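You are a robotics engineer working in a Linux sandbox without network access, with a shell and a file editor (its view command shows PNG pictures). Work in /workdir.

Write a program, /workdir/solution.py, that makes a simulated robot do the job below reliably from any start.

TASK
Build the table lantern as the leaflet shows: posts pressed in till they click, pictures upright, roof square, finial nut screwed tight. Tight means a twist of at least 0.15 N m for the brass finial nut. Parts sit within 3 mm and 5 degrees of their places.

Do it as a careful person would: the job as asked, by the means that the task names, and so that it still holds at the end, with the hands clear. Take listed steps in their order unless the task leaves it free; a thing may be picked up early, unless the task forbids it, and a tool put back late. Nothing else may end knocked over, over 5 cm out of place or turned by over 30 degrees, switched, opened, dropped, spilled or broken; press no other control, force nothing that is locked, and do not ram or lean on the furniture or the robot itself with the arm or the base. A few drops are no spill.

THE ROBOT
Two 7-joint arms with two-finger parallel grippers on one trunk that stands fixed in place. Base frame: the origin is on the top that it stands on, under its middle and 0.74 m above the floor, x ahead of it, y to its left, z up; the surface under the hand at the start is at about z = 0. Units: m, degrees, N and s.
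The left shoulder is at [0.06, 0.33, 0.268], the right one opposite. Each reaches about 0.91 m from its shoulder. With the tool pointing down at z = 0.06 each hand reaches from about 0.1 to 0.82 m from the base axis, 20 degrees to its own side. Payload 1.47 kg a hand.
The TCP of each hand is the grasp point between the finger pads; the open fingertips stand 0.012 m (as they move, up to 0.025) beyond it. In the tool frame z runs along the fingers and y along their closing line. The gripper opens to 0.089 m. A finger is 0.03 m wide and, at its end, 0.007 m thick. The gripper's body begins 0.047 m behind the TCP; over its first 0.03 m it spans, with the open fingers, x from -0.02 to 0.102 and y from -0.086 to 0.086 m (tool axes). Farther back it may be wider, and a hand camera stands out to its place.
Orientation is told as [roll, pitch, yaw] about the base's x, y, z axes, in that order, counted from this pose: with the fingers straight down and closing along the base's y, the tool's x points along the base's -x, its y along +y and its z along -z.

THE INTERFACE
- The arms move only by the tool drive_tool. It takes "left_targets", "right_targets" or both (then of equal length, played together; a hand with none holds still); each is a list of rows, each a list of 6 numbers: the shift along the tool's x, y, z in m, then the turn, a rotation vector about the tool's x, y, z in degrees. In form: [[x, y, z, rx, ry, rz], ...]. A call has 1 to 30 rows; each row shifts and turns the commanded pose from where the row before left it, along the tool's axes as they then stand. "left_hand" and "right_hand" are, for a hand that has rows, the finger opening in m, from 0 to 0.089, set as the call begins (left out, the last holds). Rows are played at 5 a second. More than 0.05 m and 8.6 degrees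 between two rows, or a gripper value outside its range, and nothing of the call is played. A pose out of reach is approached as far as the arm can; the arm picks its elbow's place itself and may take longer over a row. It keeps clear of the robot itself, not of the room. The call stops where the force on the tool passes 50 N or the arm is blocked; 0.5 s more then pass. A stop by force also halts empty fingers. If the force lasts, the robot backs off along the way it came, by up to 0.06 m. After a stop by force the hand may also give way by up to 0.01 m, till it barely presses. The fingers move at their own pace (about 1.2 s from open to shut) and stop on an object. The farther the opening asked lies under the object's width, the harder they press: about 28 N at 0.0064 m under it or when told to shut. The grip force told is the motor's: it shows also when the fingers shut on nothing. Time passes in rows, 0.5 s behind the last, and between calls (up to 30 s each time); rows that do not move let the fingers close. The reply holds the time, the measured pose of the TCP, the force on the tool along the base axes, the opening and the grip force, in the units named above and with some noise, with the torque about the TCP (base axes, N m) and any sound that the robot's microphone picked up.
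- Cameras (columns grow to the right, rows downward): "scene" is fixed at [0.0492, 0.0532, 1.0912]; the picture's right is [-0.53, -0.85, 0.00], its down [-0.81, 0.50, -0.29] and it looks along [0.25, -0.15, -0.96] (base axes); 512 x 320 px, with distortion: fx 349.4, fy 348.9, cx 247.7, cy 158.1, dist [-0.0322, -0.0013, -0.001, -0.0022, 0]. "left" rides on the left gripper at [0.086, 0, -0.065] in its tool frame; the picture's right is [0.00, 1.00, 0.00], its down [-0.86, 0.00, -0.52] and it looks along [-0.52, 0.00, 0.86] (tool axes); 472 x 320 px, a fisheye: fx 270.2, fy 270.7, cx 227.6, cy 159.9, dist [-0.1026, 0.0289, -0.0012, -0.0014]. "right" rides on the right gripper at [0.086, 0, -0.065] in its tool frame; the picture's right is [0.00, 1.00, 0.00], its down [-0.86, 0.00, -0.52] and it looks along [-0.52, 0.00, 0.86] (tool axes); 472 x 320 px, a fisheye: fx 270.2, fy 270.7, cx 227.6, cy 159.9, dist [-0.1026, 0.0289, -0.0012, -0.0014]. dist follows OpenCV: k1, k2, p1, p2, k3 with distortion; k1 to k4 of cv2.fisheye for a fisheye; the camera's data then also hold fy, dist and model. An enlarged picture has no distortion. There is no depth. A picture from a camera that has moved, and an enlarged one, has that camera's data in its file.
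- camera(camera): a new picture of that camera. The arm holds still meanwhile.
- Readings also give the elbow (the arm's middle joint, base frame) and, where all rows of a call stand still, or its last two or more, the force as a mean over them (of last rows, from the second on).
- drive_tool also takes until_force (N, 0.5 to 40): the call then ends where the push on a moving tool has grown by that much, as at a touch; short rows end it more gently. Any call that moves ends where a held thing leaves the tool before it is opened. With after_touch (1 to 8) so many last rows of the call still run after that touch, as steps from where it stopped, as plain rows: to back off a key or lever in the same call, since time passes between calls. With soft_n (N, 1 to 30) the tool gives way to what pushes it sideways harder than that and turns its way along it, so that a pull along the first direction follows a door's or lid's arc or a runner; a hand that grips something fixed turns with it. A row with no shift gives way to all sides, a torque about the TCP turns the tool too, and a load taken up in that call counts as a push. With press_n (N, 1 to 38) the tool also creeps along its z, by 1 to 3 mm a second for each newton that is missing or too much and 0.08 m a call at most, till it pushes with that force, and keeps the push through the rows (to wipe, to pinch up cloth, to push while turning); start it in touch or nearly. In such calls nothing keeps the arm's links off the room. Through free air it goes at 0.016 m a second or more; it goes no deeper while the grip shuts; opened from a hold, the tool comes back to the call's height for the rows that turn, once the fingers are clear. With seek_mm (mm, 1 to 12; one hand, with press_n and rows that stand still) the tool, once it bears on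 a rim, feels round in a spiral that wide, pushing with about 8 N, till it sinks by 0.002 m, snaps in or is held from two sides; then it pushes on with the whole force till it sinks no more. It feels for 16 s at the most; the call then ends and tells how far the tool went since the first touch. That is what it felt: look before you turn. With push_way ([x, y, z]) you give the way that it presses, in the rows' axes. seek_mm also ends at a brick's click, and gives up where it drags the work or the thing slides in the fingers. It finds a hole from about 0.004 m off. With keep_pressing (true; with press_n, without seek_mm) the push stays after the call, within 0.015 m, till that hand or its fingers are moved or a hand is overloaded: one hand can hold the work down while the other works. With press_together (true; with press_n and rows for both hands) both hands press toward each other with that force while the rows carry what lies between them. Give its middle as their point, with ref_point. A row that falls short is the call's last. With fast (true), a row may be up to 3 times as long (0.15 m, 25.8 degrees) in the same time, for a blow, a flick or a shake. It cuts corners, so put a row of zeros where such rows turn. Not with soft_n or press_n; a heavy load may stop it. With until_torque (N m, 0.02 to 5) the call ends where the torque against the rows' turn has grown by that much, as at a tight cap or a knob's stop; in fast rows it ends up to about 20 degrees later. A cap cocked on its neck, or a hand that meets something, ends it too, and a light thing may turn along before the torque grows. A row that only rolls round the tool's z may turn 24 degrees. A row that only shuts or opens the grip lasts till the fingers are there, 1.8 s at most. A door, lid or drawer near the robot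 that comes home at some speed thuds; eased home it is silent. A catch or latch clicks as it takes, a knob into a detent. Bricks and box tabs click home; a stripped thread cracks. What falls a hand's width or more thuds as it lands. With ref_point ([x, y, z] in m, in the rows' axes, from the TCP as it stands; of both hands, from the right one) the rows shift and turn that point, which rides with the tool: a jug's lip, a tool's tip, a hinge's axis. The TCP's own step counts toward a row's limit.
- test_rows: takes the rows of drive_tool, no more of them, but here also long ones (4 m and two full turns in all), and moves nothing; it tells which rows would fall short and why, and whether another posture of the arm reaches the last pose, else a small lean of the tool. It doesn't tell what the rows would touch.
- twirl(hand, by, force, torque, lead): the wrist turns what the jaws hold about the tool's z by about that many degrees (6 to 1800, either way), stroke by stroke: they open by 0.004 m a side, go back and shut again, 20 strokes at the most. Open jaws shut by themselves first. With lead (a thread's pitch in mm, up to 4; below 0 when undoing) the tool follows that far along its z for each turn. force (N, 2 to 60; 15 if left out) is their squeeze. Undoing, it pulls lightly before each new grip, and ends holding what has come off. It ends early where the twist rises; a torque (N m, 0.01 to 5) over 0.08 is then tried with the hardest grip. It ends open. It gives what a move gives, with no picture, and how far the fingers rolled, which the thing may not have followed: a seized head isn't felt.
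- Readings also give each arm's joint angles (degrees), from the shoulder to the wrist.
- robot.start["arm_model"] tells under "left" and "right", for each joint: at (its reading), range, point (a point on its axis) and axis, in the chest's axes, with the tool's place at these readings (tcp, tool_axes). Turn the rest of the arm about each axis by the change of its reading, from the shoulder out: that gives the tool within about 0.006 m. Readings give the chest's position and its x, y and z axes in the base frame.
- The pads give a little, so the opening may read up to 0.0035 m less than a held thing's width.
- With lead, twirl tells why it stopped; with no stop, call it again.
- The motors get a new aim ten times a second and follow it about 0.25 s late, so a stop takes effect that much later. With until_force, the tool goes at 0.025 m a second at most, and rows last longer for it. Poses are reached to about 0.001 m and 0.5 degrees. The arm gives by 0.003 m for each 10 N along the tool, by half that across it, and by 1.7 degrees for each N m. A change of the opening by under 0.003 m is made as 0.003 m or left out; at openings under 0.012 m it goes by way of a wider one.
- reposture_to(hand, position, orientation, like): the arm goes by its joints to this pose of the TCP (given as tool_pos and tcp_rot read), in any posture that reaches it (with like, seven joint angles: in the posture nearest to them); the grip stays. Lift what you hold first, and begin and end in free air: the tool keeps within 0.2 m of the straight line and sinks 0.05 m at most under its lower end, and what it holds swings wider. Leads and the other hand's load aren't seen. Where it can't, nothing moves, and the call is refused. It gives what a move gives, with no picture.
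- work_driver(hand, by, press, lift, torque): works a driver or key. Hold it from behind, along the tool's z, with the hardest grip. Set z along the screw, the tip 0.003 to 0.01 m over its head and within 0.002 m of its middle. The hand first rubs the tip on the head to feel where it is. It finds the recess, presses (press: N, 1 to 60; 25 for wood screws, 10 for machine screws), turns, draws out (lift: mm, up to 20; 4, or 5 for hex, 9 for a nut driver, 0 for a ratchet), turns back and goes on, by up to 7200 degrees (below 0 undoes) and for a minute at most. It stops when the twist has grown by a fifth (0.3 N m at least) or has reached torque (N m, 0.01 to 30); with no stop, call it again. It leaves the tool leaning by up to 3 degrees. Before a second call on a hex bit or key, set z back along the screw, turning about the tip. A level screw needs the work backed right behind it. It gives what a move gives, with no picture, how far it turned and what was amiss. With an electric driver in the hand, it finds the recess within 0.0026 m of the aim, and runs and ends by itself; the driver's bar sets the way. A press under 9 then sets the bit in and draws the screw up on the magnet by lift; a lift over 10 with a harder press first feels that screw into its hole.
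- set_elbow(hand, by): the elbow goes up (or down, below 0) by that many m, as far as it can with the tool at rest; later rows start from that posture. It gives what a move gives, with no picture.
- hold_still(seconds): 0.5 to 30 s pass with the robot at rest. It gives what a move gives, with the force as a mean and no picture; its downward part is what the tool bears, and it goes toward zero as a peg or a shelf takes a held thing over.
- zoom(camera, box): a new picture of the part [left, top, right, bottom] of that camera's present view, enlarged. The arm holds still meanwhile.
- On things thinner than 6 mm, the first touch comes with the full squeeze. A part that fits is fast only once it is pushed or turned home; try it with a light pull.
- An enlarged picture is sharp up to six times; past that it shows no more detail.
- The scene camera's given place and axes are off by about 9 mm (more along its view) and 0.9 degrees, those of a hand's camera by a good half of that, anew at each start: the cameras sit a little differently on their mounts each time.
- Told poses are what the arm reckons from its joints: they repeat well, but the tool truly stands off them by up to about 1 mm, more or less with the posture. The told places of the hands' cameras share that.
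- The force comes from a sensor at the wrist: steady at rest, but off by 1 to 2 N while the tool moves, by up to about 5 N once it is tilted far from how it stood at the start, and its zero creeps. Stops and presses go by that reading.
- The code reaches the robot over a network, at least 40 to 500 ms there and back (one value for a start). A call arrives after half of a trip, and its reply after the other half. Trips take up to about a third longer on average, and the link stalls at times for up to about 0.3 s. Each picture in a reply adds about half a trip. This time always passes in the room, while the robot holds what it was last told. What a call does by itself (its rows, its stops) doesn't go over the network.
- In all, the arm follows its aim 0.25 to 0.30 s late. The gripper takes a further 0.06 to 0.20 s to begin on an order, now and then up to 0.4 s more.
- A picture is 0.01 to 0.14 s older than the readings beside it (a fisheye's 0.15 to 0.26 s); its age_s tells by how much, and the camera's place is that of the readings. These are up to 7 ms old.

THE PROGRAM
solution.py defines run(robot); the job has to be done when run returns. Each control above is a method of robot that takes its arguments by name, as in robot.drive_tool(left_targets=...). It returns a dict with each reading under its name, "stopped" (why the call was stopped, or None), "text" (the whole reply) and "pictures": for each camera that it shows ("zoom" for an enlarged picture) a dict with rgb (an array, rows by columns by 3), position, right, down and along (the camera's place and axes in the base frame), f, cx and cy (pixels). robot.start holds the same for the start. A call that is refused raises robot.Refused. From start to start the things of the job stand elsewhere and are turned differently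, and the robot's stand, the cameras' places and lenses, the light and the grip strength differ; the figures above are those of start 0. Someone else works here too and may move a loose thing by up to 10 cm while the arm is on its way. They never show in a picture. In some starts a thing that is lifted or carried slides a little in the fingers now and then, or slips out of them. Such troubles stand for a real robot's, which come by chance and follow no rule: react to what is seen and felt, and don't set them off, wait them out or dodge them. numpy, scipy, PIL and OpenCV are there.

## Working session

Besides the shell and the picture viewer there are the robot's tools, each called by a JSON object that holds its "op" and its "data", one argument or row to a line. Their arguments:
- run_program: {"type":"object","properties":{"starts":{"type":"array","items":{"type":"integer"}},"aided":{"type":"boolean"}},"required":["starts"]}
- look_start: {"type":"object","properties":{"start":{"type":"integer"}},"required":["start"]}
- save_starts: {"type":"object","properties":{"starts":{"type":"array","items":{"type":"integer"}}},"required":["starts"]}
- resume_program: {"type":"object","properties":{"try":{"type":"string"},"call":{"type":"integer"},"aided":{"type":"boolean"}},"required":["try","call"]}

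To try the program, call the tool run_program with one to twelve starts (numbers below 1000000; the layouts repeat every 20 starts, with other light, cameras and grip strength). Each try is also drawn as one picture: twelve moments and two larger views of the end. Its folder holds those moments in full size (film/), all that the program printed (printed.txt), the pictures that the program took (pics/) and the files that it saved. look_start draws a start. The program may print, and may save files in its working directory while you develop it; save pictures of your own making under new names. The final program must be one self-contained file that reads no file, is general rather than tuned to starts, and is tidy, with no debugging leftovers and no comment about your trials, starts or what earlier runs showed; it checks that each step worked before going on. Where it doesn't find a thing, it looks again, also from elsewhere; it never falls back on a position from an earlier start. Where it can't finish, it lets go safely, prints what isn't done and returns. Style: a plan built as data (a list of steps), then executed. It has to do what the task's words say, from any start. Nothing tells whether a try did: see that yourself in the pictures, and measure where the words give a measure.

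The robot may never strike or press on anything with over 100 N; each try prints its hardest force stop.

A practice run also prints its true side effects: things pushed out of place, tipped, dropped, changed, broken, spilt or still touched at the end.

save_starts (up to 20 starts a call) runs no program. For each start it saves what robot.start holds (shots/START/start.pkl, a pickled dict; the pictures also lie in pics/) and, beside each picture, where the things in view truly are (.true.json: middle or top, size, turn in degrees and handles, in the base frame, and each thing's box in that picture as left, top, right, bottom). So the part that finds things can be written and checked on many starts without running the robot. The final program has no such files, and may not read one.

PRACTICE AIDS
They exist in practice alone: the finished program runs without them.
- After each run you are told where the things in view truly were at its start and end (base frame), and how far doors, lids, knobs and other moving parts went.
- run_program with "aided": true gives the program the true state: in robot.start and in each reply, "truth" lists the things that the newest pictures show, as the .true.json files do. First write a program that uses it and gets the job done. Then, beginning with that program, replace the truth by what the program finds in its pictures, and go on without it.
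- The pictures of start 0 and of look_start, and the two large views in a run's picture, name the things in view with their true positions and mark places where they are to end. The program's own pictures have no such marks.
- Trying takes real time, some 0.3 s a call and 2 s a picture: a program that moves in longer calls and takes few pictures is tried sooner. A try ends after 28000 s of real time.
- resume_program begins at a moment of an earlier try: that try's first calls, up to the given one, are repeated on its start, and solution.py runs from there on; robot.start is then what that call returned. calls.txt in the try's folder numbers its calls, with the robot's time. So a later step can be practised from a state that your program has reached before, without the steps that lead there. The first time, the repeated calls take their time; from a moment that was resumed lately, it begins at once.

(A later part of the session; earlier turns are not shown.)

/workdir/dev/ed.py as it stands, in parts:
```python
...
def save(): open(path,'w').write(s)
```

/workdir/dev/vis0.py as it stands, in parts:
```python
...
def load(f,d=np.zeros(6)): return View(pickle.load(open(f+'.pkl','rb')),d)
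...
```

```bash
cd /workdir && sed -n 1,420p solution.py
```

```text
"""Builds the table lantern of the leaflet: socket, candle, posts, panels, top frame, roof, nut.

Parts are found in the hand cameras by colour and measured by fitting their edges. Each camera is
first calibrated on the lantern's base. Lengths are in metres, angles in radians unless named.
"""
import contextlib
import functools
import itertools
from collections import Counter, namedtuple

import cv2
import numpy as np
from scipy.spatial import ConvexHull
from scipy.spatial.transform import Rotation

DEG = np.pi / 180
QUARTER = np.pi / 2
MM = 0.001


class Trouble(Exception):
    """A step went wrong in a way that a fresh attempt may mend."""


class Lost(Trouble):
    """A thing is not where it was thought to be."""


class Stuck(Trouble):
    """An arm did not get where it was sent."""


# ---------------------------------------------------------------- poses (4 x 4 matrices)

def pose_of(position=(0, 0, 0), turn=(0, 0, 0)):
    pose = np.eye(4)
    pose[:3, :3] = Rotation.from_rotvec(np.array(turn, float)).as_matrix()
    pose[:3, 3] = position
    return pose


def flat(x=0.0, y=0.0, z=0.0, yaw=0.0):
    return pose_of((x, y, z), (0, 0, yaw))


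def inverse(pose):
    return np.linalg.inv(pose)


def carry(pose, points):
    return np.asarray(points, float) @ pose[:3, :3].T + pose[:3, 3]


def shifted(pose, shift):
    return pose_of(shift) @ pose


def raised(pose, height):
    return shifted(pose, (0, 0, height))


def turn_of(pose):
    return Rotation.from_matrix(pose[:3, :3]).as_rotvec()


def yaw_of(pose):
    return np.arctan2(pose[1, 0] - pose[0, 1], pose[0, 0] + pose[1, 1])


def lean_of(pose):
    return np.arccos(np.clip(pose[2, 2], -1, 1))


def upright(pose):
    return flat(*pose[:3, 3], yaw_of(pose))


def wrap(angle, period=2 * np.pi):
    return (angle + period / 2) % period - period / 2


def apart(a, b):
    """Distance between two poses, seen from above."""
    return np.hypot(*(a[:2, 3] - b[:2, 3]))


DOWN = np.diag([-1.0, 1, -1, 1])        # the tool with its fingers down, closing along y
CORNERS = [(1, 1), (-1, 1), (-1, -1), (1, -1)]


# ---------------------------------------------------------------- shapes of the parts

Item = namedtuple("Item", "shape pose")


def line(a, b, count, trim=0.1):
    """Samples of a straight edge: rows of point and direction."""
    a, b = np.array(a, float), np.array(b, float)
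    steps = np.linspace(trim, 1 - trim, count)[:, None]
    return np.hstack([a + (b - a) * steps, np.tile((b - a) / np.linalg.norm(b - a), (count, 1))])


def outline(half_x, half_y, z, count, at=(0, 0), trim=0.1):
    ends = [(at[0] + i * half_x, at[1] + j * half_y, z) for i, j in CORNERS]
    return np.vstack([line(ends[k - 1], ends[k], count, trim) for k in range(4)])


def ring(radius, z, count, at=(0, 0)):
    a = np.arange(count) * 2 * np.pi / count
    return np.column_stack([at[0] + radius * np.cos(a), at[1] + radius * np.sin(a), np.full(count, z),
                            -np.sin(a), np.cos(a), np.zeros(count)])


def block(half_x, half_y, low, high, at=(0, 0)):
    return np.array([(at[0] + i * half_x, at[1] + j * half_y, z) for i, j in CORNERS for z in (low, high)])


def drum(*levels, at=(0, 0)):
    """Corner points of a round body, from pairs of radius and height."""
    return np.vstack([ring(radius, z, 20, at)[:, :3] for radius, z in levels])


def skin_of(solid, spacing=6 * MM):
    """Points spread over the surface of a convex solid."""
    points = []
    for corners in solid[ConvexHull(solid).simplices]:
        count = int(np.ceil(np.linalg.norm(corners - np.roll(corners, 1, axis=0), axis=1).max() / spacing))
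        shares = np.array([(i, j, count - i - j) for i in range(count + 1) for j in range(count + 1 - i)])
        points.append(shares @ corners / count)
    points = np.vstack(points)
    return points[np.unique((points / spacing * 2).round(), axis=0, return_index=True)[1]]


def wall_outline(wall, eye):
    """Edge samples where a smooth round wall turns away from the eye: along its bands and round its bends."""
    radii, heights = wall.T
    level = radii[:-1] + np.diff(radii) * (eye[2] - heights[:-1]) / np.diff(heights)
    distance, bearing = np.hypot(*eye[:2]), np.arctan2(eye[1], eye[0])
    for k, ((r0, z0), (r1, z1)) in enumerate(zip(wall, wall[1:])):
        if distance > abs(level[k]) + 0.15 * abs(eye[2] - z1):
            for a in bearing + np.arccos(level[k] / distance) * np.array([-1, 1]):
                x, y = np.cos(a), np.sin(a)
                yield line((r0 * x, r0 * y, z0), (r1 * x, r1 * y, z1), 8 if z1 - z0 > 0.012 else 4)
        if k:
            bend = ring(r0, z0, int(r0 / 0.00035))
            toward = bend[:, :2] @ eye[:2] / r0
            yield bend[(toward > level[k - 1]) != (toward > level[k])]


def spots(xs, ys, zs):
    return np.array(list(itertools.product(xs, ys, zs)), float)


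class Shape:
    """A rigid thing, given in mm: its sharp edges, its convex solids and its round walls.

    A wall is a list of pairs of radius and height. `probes` tell the thing by colour: each is a colour,
    points, and a weight that is negative where the colour should be absent.
    """

    def __init__(self, edges, solids, walls=(), probes=()):
        self.probes = [(colour, points[:, :3] * MM, weight) for colour, points, weight in probes]
        self.colour = probes[0][0] if probes else None
        self.edges = np.vstack(edges) * [MM, MM, MM, 1, 1, 1] if edges else np.zeros((0, 6))
        self.walls = [np.array(wall) * MM for wall in walls]
        self.solids = [solid * MM for solid in solids]
        self.faces = [np.unique(ConvexHull(solid).equations.round(7), axis=0) for solid in self.solids]
        self.points = np.vstack(self.solids)
        self.top = self.points[:, 2].max()
        self.radius = np.hypot(*self.points[:, :2].T).max()

    def skin(self):
        return np.vstack([skin_of(solid) for solid in self.solids])

    def samples(self, eye):
        """The edges, with the outlines of the round walls as they show from the eye."""
        return np.vstack([self.edges, *(row for wall in self.walls for row in wall_outline(wall, eye))])

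    def hides(self, points, eye):
        """Which of the points lie behind this shape, seen from the eye; all in its own frame."""
        hidden = np.zeros(len(points), bool)
        for faces in self.faces:
            start = points @ faces[:, :3].T + faces[:, 3] + 0.25 * MM
            slope = (eye - points) @ faces[:, :3].T
            cross = -start / np.where(np.abs(slope) < 1e-12, 1e-12, slope)
            enters = np.where(slope < 0, cross, 0).max(axis=1)
            leaves = np.where(slope >= 0, cross, 1).min(axis=1)
            hidden |= np.maximum(enters, 0) < np.minimum(leaves, 1)
        return hidden


class Group:
    """Several shapes fixed to one another, used like one.

    Only edges within the `levels` count, and only the colours of the `marks`, if any are given.
    """

    def __init__(self, items, levels=(-1, 1), marks=()):
        self.items, self.levels = list(items), levels
        marks = marks or self.items
        self.probes = [(colour, carry(pose, points), weight / len(marks))
                       for shape, pose in marks for colour, points, weight in shape.probes]
        self.points = np.vstack([carry(pose, shape.points) for shape, pose in self.items])
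        self.top = self.points[:, 2].max()
        self.radius = np.hypot(*self.points[:, :2].T).max()

    @property
    def skin(self):
        return np.vstack([carry(pose, shape.skin) for shape, pose in self.items])

    def samples(self, eye):
        rows = [(shape.samples(carry(inverse(pose), eye)), pose) for shape, pose in self.items]
        edges = np.vstack([np.hstack([carry(pose, e[:, :3]), e[:, 3:] @ pose[:3, :3].T]) for e, pose in rows])
        return edges[(edges[:, 2] >= self.levels[0]) & (edges[:, 2] <= self.levels[1])]

    def hides(self, points, eye):
        return np.any([shape.hides(carry(inverse(pose), points), carry(inverse(pose), eye))
                       for shape, pose in self.items], axis=0)


def foot_edges(count, height):
    """The edges of a post's tenon and shoulders, and its long edges up to a height."""
    edges = [outline(6, 6, 0, 2 * count)]
    for i, j in CORNERS:
        edges.append(line((6 * i, 6 * j, 0), (6 * i, 6 * j, 14), 3))
        edges.append(line((3 * i, 9 * j, 14), (9 * i, 9 * j, 14), count, 0.3))
        edges.append(line((9 * i, 3 * j, 14), (9 * i, 9 * j, 14), count, 0.3))
        edges.append(line((8.8 * i, 8.8 * j, 14), (8.8 * i, 8.8 * j, height), (height - 14) // 10, 0.03))
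    return edges


HOLES = [(50 * i, 50 * j) for i, j in CORNERS]
BASE = Shape([outline(68, 68, 30, 16, trim=0.05), ring(24, 30, 32)]
             + [outline(6.3, 6.3, 30, 4, hole, 0.25) for hole in HOLES],
             [block(68, 68, 12, 30), block(75, 75, 0, 12)],
             probes=[("red", np.vstack([outline(61, 61, 30, 5), ring(35, 30, 12)]), 1),
                     ("red", outline(84, 84, 30, 5), -0.6), ("red", ring(12, 20, 6), -0.4)])
SOCKET = Shape([ring(23.1, 34, 40), ring(20.25, 34, 40), ring(23.1, 1, 40)],
               [drum((23.1, 1), (23.1, 34), (22, 0))], walls=[[(23.1, 2), (23.1, 34)]],
               probes=[("brass", np.vstack([ring(18, 30, 10), ring(8, 20, 3)]), 1), ("brass", ring(36, 20, 10), -1)])
CANDLE = Shape([ring(17, 61.5, 40), ring(18.3, 1.5, 40)],
               [drum((17.3, 0), (18.3, 1.5), (18.5, 59), (17, 61.5)), drum((2, 61.5), (4.4, 67), (0.5, 80))],
               walls=[[(18.3, 2), (18.5, 59), (17, 61.5)], [(2.5, 62.5), (4.4, 67), (0.8, 79)]],
               probes=[("white", np.vstack([ring(12, 60, 8), ring(8, 30, 4)]), 1), ("white", ring(34, 40, 10), -1)])
POST_SOLIDS = ([block(6, 6, 0, 14), block(5, 5, 14, 154), drum((4, 154), (4, 163), (2.2, 167))]
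               + [block(3.2, 3.2, 14, 154, (5.8 * i, 5.8 * j)) for i, j in CORNERS])
POST_FOOT = Shape(foot_edges(5, 44) + [outline(5, 5, 14, 5, trim=0.3)], POST_SOLIDS)
POST = Shape(foot_edges(2, 154) + [ring(2.2, 167, 10), ring(4, 163, 12)]
             + [outline(3.2, 3.2, 153.7, 3, (5.8 * i, 5.8 * j), 0.25) for i, j in CORNERS],
             POST_SOLIDS, walls=[[(4, 154), (4, 163)]],
             probes=[("brown", spots([0], [0], range(40, 150, 16)), 1), ("brown", ring(24, 136, 8), -0.5),
                     ("brown", ring(24, 56, 8), -0.5)])
PANEL = Shape([line((-44.5, 1.8 * j, z), (44.5, 1.8 * j, z), 16, 0.03) for j in (-1, 1) for z in (0, 139)]
              + [line((44.5 * i, -1.8, z), (44.5 * i, 1.8, z), 12, 0.3) for i in (-1, 1) for z in (0, 139)]
              + [line((44.5 * i, 1.8 * j, 0), (44.5 * i, 1.8 * j, 139), 14, 0.03) for i, j in CORNERS],
              [block(44.5, 1.8, 0, 139)],
              probes=[("red", spots([-36, -12, 12, 36], [-3, 3], [136]), 1), ("red", spots([-42, 42], [0], [88, 112]), 0.5),
                      ("red", spots([-24, 0, 24], [-22, 22], [136]), -1), ("red", spots([-58, 58], [0], [112, 136]), -0.4)])
FRAME = Shape([outline(64, 64, 16, 16, trim=0.05), outline(64, 64, 0, 8), ring(2.7, 72, 12)]
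              + [outline(14, 36, 16, 8, (26 * i, 0)) for i in (-1, 1)]
              + [ring(4.8, 16, 12, hole) for hole in HOLES],
              [block(12, 64, 0, 16, (x, 0)) for x in (-52, 0, 52)]
              + [block(64, 14, 0, 16, (0, y)) for y in (-50, 50)] + [drum((3, 16), (3, 72))], walls=[[(3, 16), (3, 71)]],
              probes=[("red", outline(56, 56, 16, 5), 1), ("red", outline(76, 76, 16, 5), -0.6),
                      ("red", spots([-26, 26], [-20, 0, 20], [8]), -0.4)])
ROOF = Shape([outline(75, 75, 4, 20, trim=0.03), ring(4, 44, 16), ring(15, 44, 16)],
             [np.vstack([block(75, 75, 0, 4), block(18, 18, 27, 28)]), drum((15, 28), (15, 44))],
             probes=[("black", np.vstack([outline(68, 68, 8, 5), ring(40, 20, 8)]), 1),
                     ("black", outline(86, 86, 0, 5), -1)])
NUT = Shape([ring(12.8, 0, 36), ring(3, 0, 12)],
            [drum((12.8, 0), (12.8, 17), (9, 24), (2, 30))], walls=[[(12.8, 0), (12.8, 17), (9, 24), (2, 30)]],
            probes=[("brass", ring(6, 14, 6), 1), ("brass", ring(22, 14, 10), -1)])
POST_HOLDER = Shape([outline(100, 30, 22, 16)], [block(100, 30, 0, 22)],
                    probes=[("brown", spots([-125, 125], [0], [56, 136]), -1)])
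PANEL_HOLDER = Shape([outline(50, 95, 30, 16)], [block(50, 95, 0, 30)],
                     probes=[("red", spots([-30, 0, 30], [-124, -116, 116, 124], [144]), -2)])
LEAFLET = Shape([line((-97, -210, 0), (-97, 210, 0), 30)],
                [np.vstack([block(97, 210, 0, 2), block(2, 210, 263, 265, (55, 0))])],
                probes=[("white", spots([-97 + 0.57 * z], range(-200, 201, 50), [z]), 1 / 3) for z in (10, 60, 120)]
                + [("white", spots([-112], range(-200, 201, 50), [0]), -0.5),
                   ("white", spots([-80, -60], [-225, 225], [40]), -0.5)])
ROUND = (SOCKET, CANDLE, NUT)

# What is to be found on the table besides the base. Things that stand together form one lot.
LOTS = {
    "leaflet": [Item(LEAFLET, flat())],
    "panels": [Item(PANEL_HOLDER, flat())] + [Item(PANEL, flat(0, y, 0.006)) for y in (-0.072, -0.024, 0.024, 0.072)],
    "posts": [Item(POST_HOLDER, flat())] + [Item(POST, flat(x, 0, 0.008)) for x in (-0.075, -0.025, 0.025, 0.075)],
    "frame": [Item(FRAME, flat())],
    "roof": [Item(ROOF, flat())],
    "candle": [Item(CANDLE, flat())],
    "socket": [Item(SOCKET, flat())],
    "nut": [Item(NUT, flat())],
}


def fingertip(opening):
    """How far the fingertips stand beyond the TCP."""
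    return 0.0255 - 0.0135 * ((opening - 0.012) / 0.077) ** 2


def finger_shape(opening):
    """The fingers in the tool's frame, a little swollen, for telling what they hide."""
    gap, tip = opening / 2 / MM, fingertip(opening) / MM
    solids = []
    for side in (-1, 1):
        solids.append(block(17, 5, tip - 44, tip + 2, (0, side * (gap + 4))))
        solids.append(block(14, 9, tip - 50, tip - 2, (0, side * (gap + 9))))
        solids.append(block(19, 45, -60, tip - 38, (0, side * (gap + 41))))
    return Shape([], solids + [block(37, 60, -120, -44)])


def gripper_boxes(opening):
    """Boxes round the gripper and all the space behind it: from x, to x, half width, and z of the front."""
    half, tip = opening / 2, fingertip(opening)
    return [(-0.016, 0.016, half + 0.009, tip), (-0.016, 0.016, half + 0.019, tip - 0.025),
            (-0.02, 0.02, half + 0.036, tip - 0.048), (-0.037, 0.037, min(half + 0.05, 0.087), -0.04),
            (0, 0.108, 0.03, -0.047), (-0.057, 0.05, 0.055, -0.08)]


def gripper_corners(opening):
    return np.vstack([spots([back, front], [-side, side], [end]) for back, front, side, end in gripper_boxes(opening)])


# ---------------------------------------------------------------- pictures and edge fitting

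Fit = namedtuple("Fit", "pose score count")
X, Y, Z, ROLL, PITCH, YAW = range(6)    # the freedoms of a pose


class View:
    """A picture with its camera, whose `told` pose is corrected by `mount`."""

    def __init__(self, picture, told, mount, in_front=()):
        self.told = told
        self.focal = np.array([picture["f"], picture.get("fy", picture["f"])])
        self.centre = np.array([picture["cx"], picture["cy"]])
        self.fisheye = picture["dist"] if picture.get("model") == "fisheye" else None
        self.rgb = np.asarray(picture["rgb"])
        self.size = np.array(self.rgb.shape[1::-1])
        self.tone = 16 * np.sqrt(self.rgb.astype(np.float32) + 8)
        self.smooth = cv2.GaussianBlur(self.tone, (0, 0), 1.0)
        self.in_front, self.maps = list(in_front), {}
        self.set_mount(mount)

    def set_mount(self, mount):
        self.pose = self.told @ pose_of(mount[:3], mount[3:])
        self.eye = self.pose[:3, 3]

    def project(self, points):
        local = (points - self.eye) @ self.pose[:3, :3]
        if self.fisheye is None:
            scale = 1 / np.maximum(local[..., 2], 1e-6)
        else:
            radius = np.hypot(local[..., 0], local[..., 1]) + 1e-12
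            angle = np.minimum(np.arctan2(radius, local[..., 2]), 1.4)
            scale = angle * np.polyval([*self.fisheye[::-1], 1], angle ** 2) / radius
        return local[..., :2] * scale[..., None] * self.focal + self.centre

    def pixel_size(self, point):
        return np.linalg.norm(point - self.eye) / self.focal[0]

    def shows(self, points, items=()):
        """Which of the points are in the picture and behind none of the items."""
        pixels = self.project(points)
        seen = np.all((pixels > 4) & (pixels < self.size - 5), axis=1)
        for shape, pose in [*items, *self.in_front]:
            back = inverse(pose)
            seen[seen] = ~shape.hides(carry(back, points[seen]), carry(back, self.eye))
        return seen

    def visible_edges(self, item, others):
        """The item's edge samples that show, in its own frame."""
        edges = item.shape.samples(carry(inverse(item.pose), self.eye))
        return edges[self.shows(carry(item.pose, edges[:, :3]), [item, *others])]

    def project_edges(self, edges, pose):
        """Pixels of the edge samples, and the edges' normals in the picture."""
        pixels = self.project(carry(pose, edges[:, :3]))
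        along = self.project(carry(pose, edges[:, :3] + 0.1 * MM * edges[:, 3:])) - pixels
        along /= np.linalg.norm(along, axis=1, keepdims=True) + 1e-12
        return pixels, along[:, ::-1] * [-1, 1]

    def edge_offsets(self, pixels, normals, spread):
        """How far along each normal the likeliest edge lies, and how strong it is."""
        steps = np.arange(-2 * spread - 2, 2 * spread + 2.1, 0.5)
        across = pixels[:, None] + normals[:, None] * steps[None, :, None]
        profile = sum(sample(self.smooth, across + k * (normals[:, ::-1] * [1, -1])[:, None]) for k in (-2, 0, 2))
        slope = np.linalg.norm(profile[:, 2:] - profile[:, :-2], axis=2) / 3
        before, here, after, steps = slope[:, :-2], slope[:, 1:-1], slope[:, 2:], steps[2:-2]
        merit = ((here >= before) & (here > after)) * here ** 0.7 * np.exp(-0.5 * (steps / spread) ** 2)
        best = np.arange(len(pixels)), merit.argmax(axis=1)
        bend = np.minimum(before[best] - 2 * here[best] + after[best], -1e-6)
        offset = steps[best[1]] + np.clip(0.25 * (before[best] - after[best]) / bend, -0.5, 0.5)
        return offset, here[best] * (merit[best] > 0)

    def edge_maps(self, blur):
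        """Edge strength across each of eight directions."""
        if blur in self.maps:
            return self.maps[blur]
        image = cv2.GaussianBlur(self.tone, (0, 0), max(1.0, blur / 2))
        dx, dy = (cv2.Sobel(image, cv2.CV_32F, *order) / 8 for order in ((1, 0), (0, 1)))
        maps = []
        for a in np.arange(8) * np.pi / 8:
            across = np.linalg.norm(dx * np.cos(a) + dy * np.sin(a), axis=2)
            along = np.linalg.norm(dy * np.cos(a) - dx * np.sin(a), axis=2)
            strength = np.maximum(across - 0.5 * along, 0)
            maps.append(cv2.GaussianBlur(255 * strength / (strength + 5), (0, 0), blur / 2))
        return self.maps.setdefault(blur, np.round(maps).astype(np.uint8))


def sample(image, pixels):
    pixels = pixels.astype(np.float32)
    return cv2.remap(image, pixels[..., 0], pixels[..., 1], cv2.INTER_LINEAR, borderMode=cv2.BORDER_REPLICATE)


def nudged(pose, change, frame):
    """The pose shifted along and turned about the axes of a frame."""
    return frame @ pose_of(change[:3], change[3:]) @ inverse(frame) @ pose
```

```bash
cd /workdir; ls; python3 - <<'E'
from PIL import Image
import glob
print(Image.open('runs/052_start1024/film/'+sorted(__import__('os').listdir('runs/052_start1024/film'))[-1]).size)
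E
```

```text
dev
pics
runs
shots
solution.py
start0
v
(640, 400)
```

```bash
cd /workdir && sed -n 1130,1576p solution.py
```

```text
        """Finds the lantern and all that still lies on the table."""
        wide = {hand: self.overview(hand) for hand in self.hands if not hand.load}
        self.surveys += 1
        views = sum(wide.values(), [])
        survey = Survey(views)
        (merit,), (lantern,) = survey.find([self.lantern()], [])
        if merit < 0.9:
            raise Lost("the lantern's base was not found")
        self.base = lantern.pose
        for hand in reversed(wide):
            if not hand.calibrated:
                self.calibrate(hand, wide[hand])
                survey = Survey(views)
        if self.stray is not None:
            self.lots[step.kind.name] = []
        taken = [self.lantern()]
        for name, lot in self.lots.items():
            merits, items = survey.find(lot, taken) if lot else ([0], lot)
            if np.median(merits[1:] or merits) > 1.0:
                self.lots[name] = items
                self.missing.discard(name)
            for item, merit in zip(self.lots[name], merits):
                if item.shape is step.kind.shape and merit < 1.0 and self.surveys > 1 and self.stray is None:
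                    self.remove(item)
                    self.stray = item.pose
            taken += [] if name in self.missing else self.lots[name]
        x, y, _ = np.vstack([carry(pose, shape.points) for shape, pose in taken]).T
        self.far, self.right = max(self.far, x.max()), min(self.right, y.min())
        if self.stray is not None:
            self.search(step, views)
        self.surveyed = not self.missing or self.surveys > 1

    def search(self, step, wide):
        """Finds a part that has fallen, by close looks at its seat and at the places where its colour shows."""
        kind, seat = step.kind, self.base @ step.seat
        known = [Item(shape, self.base @ pose) for shape, pose in [Item(BASE, flat()), *self.built]] + self.loose()
        masked = [item for item in known if item.shape.top > 0.05 or item.shape.colour == kind.shape.colour]
        places = [place for place in Survey(wide, masked).strays(kind, self.stray)
                  if self.clear_of_walls(flat(*place[:2, 3]) @ DOWN, kind.gap)
                  and 0.12 < min(hand.polar(place)[0] for hand in self.hands) < 0.66]
        places = [seat] * int(apart(self.stray, seat) < 0.08) + places[:3]
        reach, fits = 0.03 + max(kind.shape.radius, kind.shape.top / 2), []
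        for place in (flat(*place[:3, 3]) for place in places):
            hand, views = min(self.hands, key=lambda hand: abs(hand.polar(place)[0] - 0.38)), []
            for twist in np.array([50, 130, 210]) + 20 * (self.surveys % 3):
                self.eye(hand, carry(place, (0, 0, 0.02)), 0.38, twist)
                views.append(hand.look(carry(place, drum((reach, 0), (reach / 2, kind.shape.top))), 0))
            fits.append(locate(views, kind, place, known))
            if 0.45 < fits[-1].score < 0.7:
                middle = carry(fits[-1].pose, (0, 0, kind.shape.top / 2))
                fits.append(locate(views, kind, flat(*middle[:2], place[2, 3]), known))
            if fits[-1].score > 0.7:
                break
        best = max(fits, key=lambda found: found.score, default=Fit(seat, 0, 0))
        if best.score < 0.45:
            raise Lost(f"the {kind.name} was not found")
        self.lots[kind.name], self.stray = [Item(kind.shape, best.pose)], best.pose
        self.missing.discard(kind.name)

    # ------------------------------------------------------------ taking a part

    def awkwardness(self, hand, tool, room):
        """The cost of a tool pose: nearness to things, turn of the wrist, and having been tried."""
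        twist = hand.polar(tool)[3]
        if not 25 * DEG < twist < 335 * DEG:
            return np.inf
        repeats = sum(apart(tool, old) < 0.02 and abs(yaw_of(inverse(old) @ tool)) < 40 * DEG for old in self.tried)
        return ((abs(twist - hand.polar(hand.aim)[3]) + abs(twist - 150 * DEG)) * MM + 0.006 * repeats
                + max(0, 0.012 - room) * (1 if room else 3) + hand.strain(tool))

    def tool_poses(self, step, item):
        """Poses of the tool on the item that would do for the step, each with a penalty."""
        kind = step.kind
        if lies(item.pose):
            if kind.shape not in LYING:
                return []
            ways = [(LYING[kind.shape][1], 0, 0), (0, np.pi, 0.02), (15, np.pi, 0.025), (-15, np.pi, 0.03)]
            return [(grasp_across(kind, item.pose, lean * DEG, turn), penalty) for lean, turn, penalty in ways]
        leans = LEANS if self.seat_under(step, item.pose) is None else [0]
        grasps = [(grasp_on(kind, yaw, lean * DEG), lean) for lean in leans for yaw in np.arange(0, 359 * DEG, kind.period)]
        return [(item.pose @ grasp, LEANS[lean] * (2 if kind.shape is NUT else 1)) for grasp, lean in grasps
                if carry(step.seat @ grasp, gripper_corners(kind.width))[:, 2].min() >= BASE.top]

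    def carrying_height(self, kind):
        return max(0.183, self.lantern().shape.top) + clearance(kind) + kind.grip

    def grasps(self, step, item):
        """The ways to take the item for the step that leave room for the hand."""
        kind, seat = step.kind, self.base @ step.seat
        obstacles = self.obstacles([item.pose], 0.3, item)
        on_stud = (np.hypot(*(obstacles[:, :2] - item.pose[:2, 3]).T) < 0.012) & (obstacles[:, 2] > 0.2)
        obstacles = obstacles[~on_stud]
        seated = self.seat_under(step, item.pose) is not None
        height = self.carrying_height(kind)
        for tool, penalty in self.tool_poses(step, item):
            if (carry(tool, gripper_corners(kind.width))[:, 2].min() < 0 or lean_of(tool @ DOWN) > 45 * DEG
                    or not self.clear_of_walls(tool, kind.gap)):
                continue
            stops = [raised(tool, height - tool[2, 3]), flat(*seat[:2, 3], height) @ DOWN, raised(seat, kind.grip) @ DOWN]
            for hand in self.hands:
                room = hand.room(tool, kind.gap, obstacles)
                cost = (self.awkwardness(hand, tool, room) + max(map(hand.strain, stops))
                        + 0.05 * max(np.hypot(*(stop[:2, 3] - hand.shoulder)) for stop in stops)
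                        + 0.01 * apart(hand.pose, seat) + penalty)
                if (room > 1 * MM or seated) and np.isfinite(cost):
                    yield Grasp(cost, item, hand, penalty, tool)

    @staticmethod
    def approach(kind, tool, extra=0.0):
        """The tool pose drawn back till the fingers are clear of the part."""
        return tool @ flat(z=kind.grip - kind.shape.top - 0.035 - extra)

    def choose(self, step):
        """The best way to take a part for the step that the arm can reach."""
        items = self.lots.get(step.kind.name) if self.stray is not None else self.loose()
        items = [item for item in items if item.shape is step.kind.shape]
        if not items:
            raise Lost(f"the {step.kind.name} was not found")
        tests = Counter()
        for grasp in sorted((grasp for item in items for grasp in self.grasps(step, item)), key=lambda grasp: grasp.cost):
            hand, above = grasp.hand, self.approach(step.kind, grasp.tool, 0.04)
            tests[hand, grasp.penalty] += 1
            if tests[hand, grasp.penalty] > 3:
                continue
            self.make_way(hand)
            hand.raise_elbow()
            if hand.drift() > 55 * DEG:
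                self.park(hand)
            if hand.opening > step.kind.gap + 4 * MM:
                hand.grip(step.kind.gap)
            lifted = raised(grasp.tool, max(0, self.carrying_height(step.kind) - grasp.tool[2, 3]))
            if hand.reaches(self.route(hand, above), [grasp.tool], hand.straight(grasp.tool, lifted, 0.06)):
                self.tried.append(grasp.tool)
                return grasp
        raise Lost(f"no {step.kind.name} is within reach")

    def measure(self, hand, kind, item, above):
        """Fits a part from close above. A panel shows only its edge from there, so it is also seen from aside."""
        spans, views = {X: 0.012, Y: 0.012}, []
        if kind.shape not in ROUND or lies(item.pose):
            spans[YAW] = 6 * DEG
        if kind.shape is PANEL:
            spans[ROLL] = 3 * DEG
            sides = [above @ pose_of((0, y, 0)) for y in (-0.045, 0.045)]
            self.travel(hand, min(sides, key=lambda side: abs(hand.polar(side)[0] - 0.35)), kind.gap)
            views.append(hand.look(carry(item.pose, kind.shape.points), 0.015))
            hand.move(above, rest=2)
        else:
            self.travel(hand, above, kind.gap)
        views.append(hand.look(carry(item.pose, kind.shape.points), 0.015))
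        frame = upright(item.pose @ flat(z=min(kind.shape.top, kind.grip + 0.02)))
        found = fit(views, item, spans, [self.lantern(), *self.loose(item)], frame)
        if found.score < self.needed:
            raise Lost(f"the {kind.name} is not where it was")
        return found.pose

    def seize(self, hand, kind, item, tool):
        """Closes the hand on a part, at a tool pose that is corrected by a close look."""
        grasp = inverse(item.pose) @ tool
        place = self.measure(hand, kind, item, self.approach(kind, tool, 0.04))
        if not all(hand.move(goal, until_force=6) for goal in (self.approach(kind, place @ grasp), place @ grasp)):
            raise Lost(f"the fingers met something on the way to the {kind.name}")
        hand.grip(0)
        if not hand.holds(kind.width):
            hand.grip(kind.gap)
            raise Lost(f"the fingers did not close on the {kind.name}")
        x, _, z = carry(inverse(hand.pose) @ place, grasp[:3, 3])
        hand.load, hand.origin = Item(kind.shape, pose_of((x, 0, z)) @ inverse(grasp)), place

    def take(self, step):
        _, item, hand, _, tool = self.choose(step)
        self.seize(hand, step.kind, item, tool)
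        self.remove(item)
        self.stray = None
        return hand

    def stand_up(self, hand, kind):
        """Sets a part that was taken lying down on a free spot, so nearly upright that it settles on its foot.

        If it is held the wrong way round for that, it is laid there, to be taken again.
        """
        hand.lift()
        rights = hand.load.pose[0, 2] > 0
        turn = [np.pi, 0, 55 * DEG, 0] if rights else [QUARTER, *hand.polar(hand.origin @ inverse(hand.load.pose))[4:]]
        tools = [hand.from_polar([radius, hand.side * bearing * DEG, 0.03, *turn])
                 for radius in (0.47, 0.53) for bearing in range(10, -61, -10)]
        obstacles = self.obstacles(tools, 0.35)
        rooms = [min(0.08, hand.room(tool, OPEN, obstacles)) for tool in tools]
        if max(rooms) < 0.025:
            raise Trouble(f"there is no room to stand the {kind.name} up")
        tool = tools[np.argmax(rooms)]
        self.park(hand)
        self.travel(hand, raised(tool, hand.hang(tool) - 0.01))
        hand.sink(0.03, 4)
        if not hand.holds(kind.width):
            raise Trouble(f"the {kind.name} slipped out of the fingers")
        pose = self.release(hand, kind).pose
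        self.stray = flat(*pose[:2, 3]) if rights else pose
        self.lots[kind.name] = [Item(kind.shape, self.stray)]

    # ------------------------------------------------------------ putting it in

    def lookout(self, hand, step, seat):
        """An upright tool pose near the seat, from which the camera sees both the load and the lantern."""
        tool = self.base @ seat @ inverse(hand.load.pose)
        lookout = raised(upright(tool @ DOWN), step.entry + 0.005 + clearance(hand.load)) @ flat(x=step.kind.aside) @ DOWN
        if lean_of(tool @ DOWN) > 5 * DEG:
            return raised(lookout, max(0, self.floor(hand, lookout) + hand.hang(lookout) - lookout[2, 3]))
        return lookout

    def choose_seat(self, hand, step):
        """Of the part's equal turns on its seat, the one that suits the hand best."""
        obstacles = self.obstacles([self.base @ step.seat], 0.3, above=0.05)

        def tool_at(seat):
            return self.base @ seat @ inverse(hand.load.pose)

        def cost(seat):
            cramp = 0.14 + step.kind.shape.radius - hand.polar(self.lookout(hand, step, seat))[0]
            room = hand.room(raised(tool_at(seat), -0.016), step.kind.gap, obstacles)
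            return self.awkwardness(hand, tool_at(seat), room) + 0.3 * max(0, cramp)

        def reached(seat):
            lookout = self.lookout(hand, step, seat)
            return hand.reaches(self.route(hand, lookout), hand.arc(lookout, tool_at(seat)))

        seats = sorted((step.seat @ flat(yaw=yaw) for yaw in np.arange(0, 359 * DEG, step.kind.period)), key=cost)
        self.make_way(hand)
        seat = next((seat for seat in seats[:12] if cost(seat) < cost(seats[0]) + 0.02 and reached(seat)), seats[0])
        self.tried.append(tool_at(seat))
        return seat

    def check_lantern(self, hand, level):
        """Measures where the lantern stands, by its edges at about the given height."""
        lantern = self.lantern((min(level, 0.185) - 0.02, level + 0.02))
        view = hand.look(carry(self.base, block(0.068, 0.068, min(level, 0.185), level)), 0.005)
        spans = {X: 6 * MM, Y: 6 * MM, YAW: 2 * DEG}
        found = fit([view], lantern, spans, [*self.loose(), hand.held()], raised(self.base, level))
        if found.score < self.needed:
            raise Lost("the lantern is not where it was")
        self.base = found.pose

    def put(self, hand, step):
        """Brings the held part to its seat. Returns the seat, turned as the part lies on it."""
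        hand.lift()
        seat = self.choose_seat(hand, step)
        if step.kind.aside:
            # A wide part comes near the shoulder only with the elbow up, which turns the shoulder's bulge away.
            self.travel(hand, hand.out_to(self.lookout(hand, step, seat), 0.33))
            hand.raise_elbow()
        for taps in TAPS:
            self.travel(hand, self.lookout(hand, step, seat))
            check_load(hand)
            self.check_lantern(hand, step.seat[2, 3] + step.entry)
            over = raised(self.base @ seat @ inverse(hand.load.pose), step.entry + clearance(hand.load))
            if lean_of(over @ DOWN) > 5 * DEG:
                self.travel(hand, over)
            elif step.kind.aside:
                hand.move(over)
            if self.insert(hand, self.base @ seat, step.entry, step.loose, taps):
                return seat
            hand.lift()
        raise Trouble(f"the {step.name} does not go in")

    @staticmethod
    def insert(hand, target, entry, loose, taps):
        """Lowers the held part on its target, feeling round for the way in where it meets a rim."""
        goal = target @ inverse(hand.load.pose)
        if not hand.move(raised(goal, entry + 6 * MM), 0.01):
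            return False
        for tap, shift in enumerate(taps):
            if tap:
                hand.follow([raised(hand.aim, 3 * MM), shifted(goal, (*shift, hand.aim[2, 3] - goal[2, 3] + 3 * MM))])
            for force in (4, 9):
                hand.sink(hand.gap(target) + 0.02, force, KINDS[hand.load.shape].pace)
                if not hand.touched or hand.opening < 1.5 * MM:
                    return False
                if hand.gap(target) < loose:
                    return hand.gap(target) > -8 * MM
                if tap and hand.gap(target) > entry - 1 * MM:
                    break
            if hand.gap(target) < entry - 0.06:
                break
        return False

    @staticmethod
    def release(hand, kind):
        """Opens the hand and lifts it off the part, which it returns."""
        item = hand.held()
        hand.grip(kind.gap)
        hand.load = None
        hand.move(raised(hand.aim, kind.shape.top - kind.grip + 0.08), 0.025, rest=2)
        return item

    def stays(self, hand, item):
        """Whether a part that was let go shows square on its seat, from where the hand is or else from aside."""
        shape, pose = item
        spans = {X: 4 * MM, Y: 4 * MM, **({} if shape in ROUND else {YAW: 5 * DEG})}
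        for twist in (None, 70, 160):
            if twist:
                self.eye(hand, carry(pose, (0, 0, shape.top)), 0.25, twist)
            view = hand.look(carry(pose, shape.points), 0.01)
            found = fit([view], item, spans, [self.lantern()], raised(pose, shape.top))
            square = apart(found.pose, pose) < 3.5 * MM and abs(yaw_of(inverse(pose) @ found.pose)) < 3 * DEG
            if square and found.score > (0.42 if shape in ROUND else 0.58):
                return True
        return False

    # ------------------------------------------------------------ steps and their troubles

    def attempt(self, step):
        """One go at a step. Tells whether it is done."""
        while not self.surveyed:
            self.survey(step)
        hand, seat = next((hand for hand in self.hands if hand.load), None), None
        if hand is None:
            hand = self.take(step)
            seat = self.seat_under(step, hand.origin)
        if lies(hand.origin):
            self.stand_up(hand, step.kind)
            return False
        if seat is None:
            seat = self.put(hand, step)
        fastened = step.fasten(hand, self.base @ seat)
        item = self.release(hand, step.kind)
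        if not fastened:
            self.lots[step.kind.name], self.stray = [Item(item.shape, upright(item.pose))], item.pose
        elif step.fasten is settle and not self.stays(hand, Item(item.shape, self.base @ seat)):
            self.stray = item.pose
            raise Lost(f"the {step.name} does not show on its seat")
        else:
            self.built.append(Item(item.shape, seat))
        return fastened

    def carry_out(self, step):
        self.tried, last = [], Trouble(f"the {step.name} could not be fitted")
        for attempt in range(ATTEMPTS):
            self.needed = 0.42 if attempt else 0.55
            try:
                if self.attempt(step):
                    return
            except Trouble as trouble:
                print(f"{step.name}: {trouble}")
                self.recover(step, trouble)
                last = trouble
        raise last

    def recover(self, step, trouble):
        self.surveyed &= not isinstance(trouble, Lost)
        for hand in self.hands:
            if hand.load:
                hand.rest(1.5)
            if hand.load and not hand.holds(step.kind.width):
                self.stray, self.surveyed, hand.load = hand.held().pose, False, None
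            if not hand.load or isinstance(trouble, Stuck) or hand.drift() > 55 * DEG:
                self.park(hand)

    def finish(self):
        """Puts back whatever is still held, and takes the hands away."""
        for hand in self.hands:
            if hand.load:
                self.make_way(hand)
                hand.follow(self.route(hand, raised(hand.origin @ inverse(hand.load.pose), 0.05)))
                with contextlib.suppress(Trouble):
                    check_load(hand)
                    self.insert(hand, hand.origin, 0.035, 0.004, TAPS[0] + TAPS[2])
                hand.grip(hand.opening + 0.02)
                hand.load = None
        for hand in self.hands:
            self.park(hand)


def settle(hand, seat):
    """Presses a part that lies loose down on its seat."""
    hand.sink(0.02, 9, 0.002)
    if hand.gap(seat) > 4 * MM:
        raise Trouble("the part does not settle")
    return True


def click(hand, seat):
    """Presses a post in, harder each time and from straight above its hole. Tells whether it clicked.

    A hard press slides the post up against the palm, whose height then shows if it stands in its hole at all.
    """
    height, lowest = hand.gap(seat), seat[2, 3] + POST.top - PALM
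    for force in (19, 19, 25, 33):
        if not hand.clicked:
            hand.sink(min(0.04, hand.aim[2, 3] - lowest + 0.02), force, 0.002)
        if hand.clicked:
            return True
        if not hand.touched and hand.pose[2, 3] < lowest:
            break
        hand.move(shifted(hand.aim, (*(seat - hand.aim)[:2, 3], 0)), 0.002, until_force=12)
    slide = inverse(hand.pose)[:3, :3] @ (0, 0, height - hand.gap(seat))
    hand.load = Item(POST, shifted(hand.load.pose, slide))
    if abs(hand.pose[2, 3] - lowest) > 7 * MM:
        raise Trouble("the post does not click")
    return hand.clicked


def screw(hand, seat):
    """Turns the nut down its thread, which takes an upright hand and a deep hold. Tells whether it got tight.

    A nut that binds within its first turns may have caught the thread askew, and is undone again.
    """
    if lean_of(hand.pose @ DOWN) > 4 * DEG or hand.load.pose[2, 3] > KINDS[NUT].grip + 5 * MM:
        return False
    if hand.gap(seat) > 7.5 * MM:
        hand.sink(0.012, 4, 0.002)
    total = 0
    for _ in range(4):
        turns, tight = hand.twirl(5, 0.25)
        total += turns
        if tight and total < 1.5:
            hand.twirl(-2, 0.6)
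        if tight:
            return total >= 1.5
    return False


PLAN = [
    Step("socket", KINDS[SOCKET], flat(z=0.014), 0.016, 0.004, settle),
    Step("candle", KINDS[CANDLE], flat(z=0.018), 0.030, 0.004, settle),
    *[Step(f"post {k + 1}", KINDS[POST], flat(0.05 * i, 0.05 * j, 0.016), 0.014, 0.005, click)
      for k, (i, j) in enumerate(CORNERS)],
    *[Step(f"panel {k + 1}", KINDS[PANEL], flat(yaw=k * QUARTER) @ flat(0, 0.05, 0.030), 0.153, 0.004, settle)
      for k in range(4)],
    Step("top frame", KINDS[FRAME], flat(z=0.170), 0.013, 0.004, settle),
    Step("roof", KINDS[ROOF], flat(z=0.186), 0.056, 0.004, settle),
    Step("finial nut", KINDS[NUT], flat(z=0.230), 0.012, 0.009, screw),
]


def run(robot):
    job, steps = Job(robot), list(PLAN)
    try:
        for hand in job.hands[::-1]:
            job.park(hand)
        while steps:
            job.carry_out(steps[0])
            steps.pop(0)
        print("The lantern is built.")
    except (Trouble, robot.Refused) as trouble:
        print(f"Stopped, as {trouble}. Not done: {', '.join(step.name for step in steps)}.")
    with contextlib.suppress(Trouble, robot.Refused):
        job.finish()
```

```bash
cd /workdir && ls v | grep -i leaf | head; python3 - <<'E'
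import json,glob,os,numpy as np
from PIL import Image, ImageDraw
runs=sorted(glob.glob('runs/05[012]_start10*'),key=lambda r:r[-4:])
tiles=[]
for r in runs:
    zs=sorted(glob.glob(r+'/pics/*_zoom.png'))
    pos=[np.array(json.load(open(z[:-4]+'.json'))['position']) for z in zs]
    num=[int(os.path.basename(z)[:3]) for z in zs]
    # pairs of looks two calls apart, 45 mm to the side of one another: the panel seen from aside, then from above
    found=[zs[i] for i in range(len(zs)-1) if num[i+1]-num[i]<=3 and 0.04<np.linalg.norm(pos[i+1]-pos[i])<0.05 and abs(pos[i+1][2]-pos[i][2])<0.02]
    print(r,len(found))
    tiles.append((r[-4:],found[:4]))
W,H=200,170
for part in range(2):
    im=Image.new('RGB',(W*8,H*5))
    for k,(n,f) in enumerate(tiles[part*10:part*10+10]):
        for j,z in enumerate(f):
            p=Image.open(z).convert('RGB'); w,h=p.size
            p=p.crop((int(w*.12),int(h*.15),int(w*.88),int(h*.88))).resize((W,H),Image.LANCZOS)
            im.paste(p,(((k%2)*4+j)*W,(k//2)*H))
        ImageDraw.Draw(im).text(((k%2)*4*W+3,(k//2)*H+3),n,fill=(0,0,255))
    im.save(f'/tmp/panels{part}.png')
E
```

```text
runs/050_start1008 4
runs/050_start1009 4
runs/050_start1010 4
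runs/050_start1011 4
runs/050_start1012 4
runs/050_start1013 4
runs/050_start1014 4
runs/050_start1015 4
runs/051_start1016 4
runs/051_start1017 4
runs/051_start1018 4
runs/051_start1019 4
runs/051_start1020 4
runs/051_start1021 4
runs/051_start1022 4
runs/051_start1023 4
runs/052_start1024 4
runs/052_start1025 4
runs/052_start1026 4
runs/052_start1027 4
```

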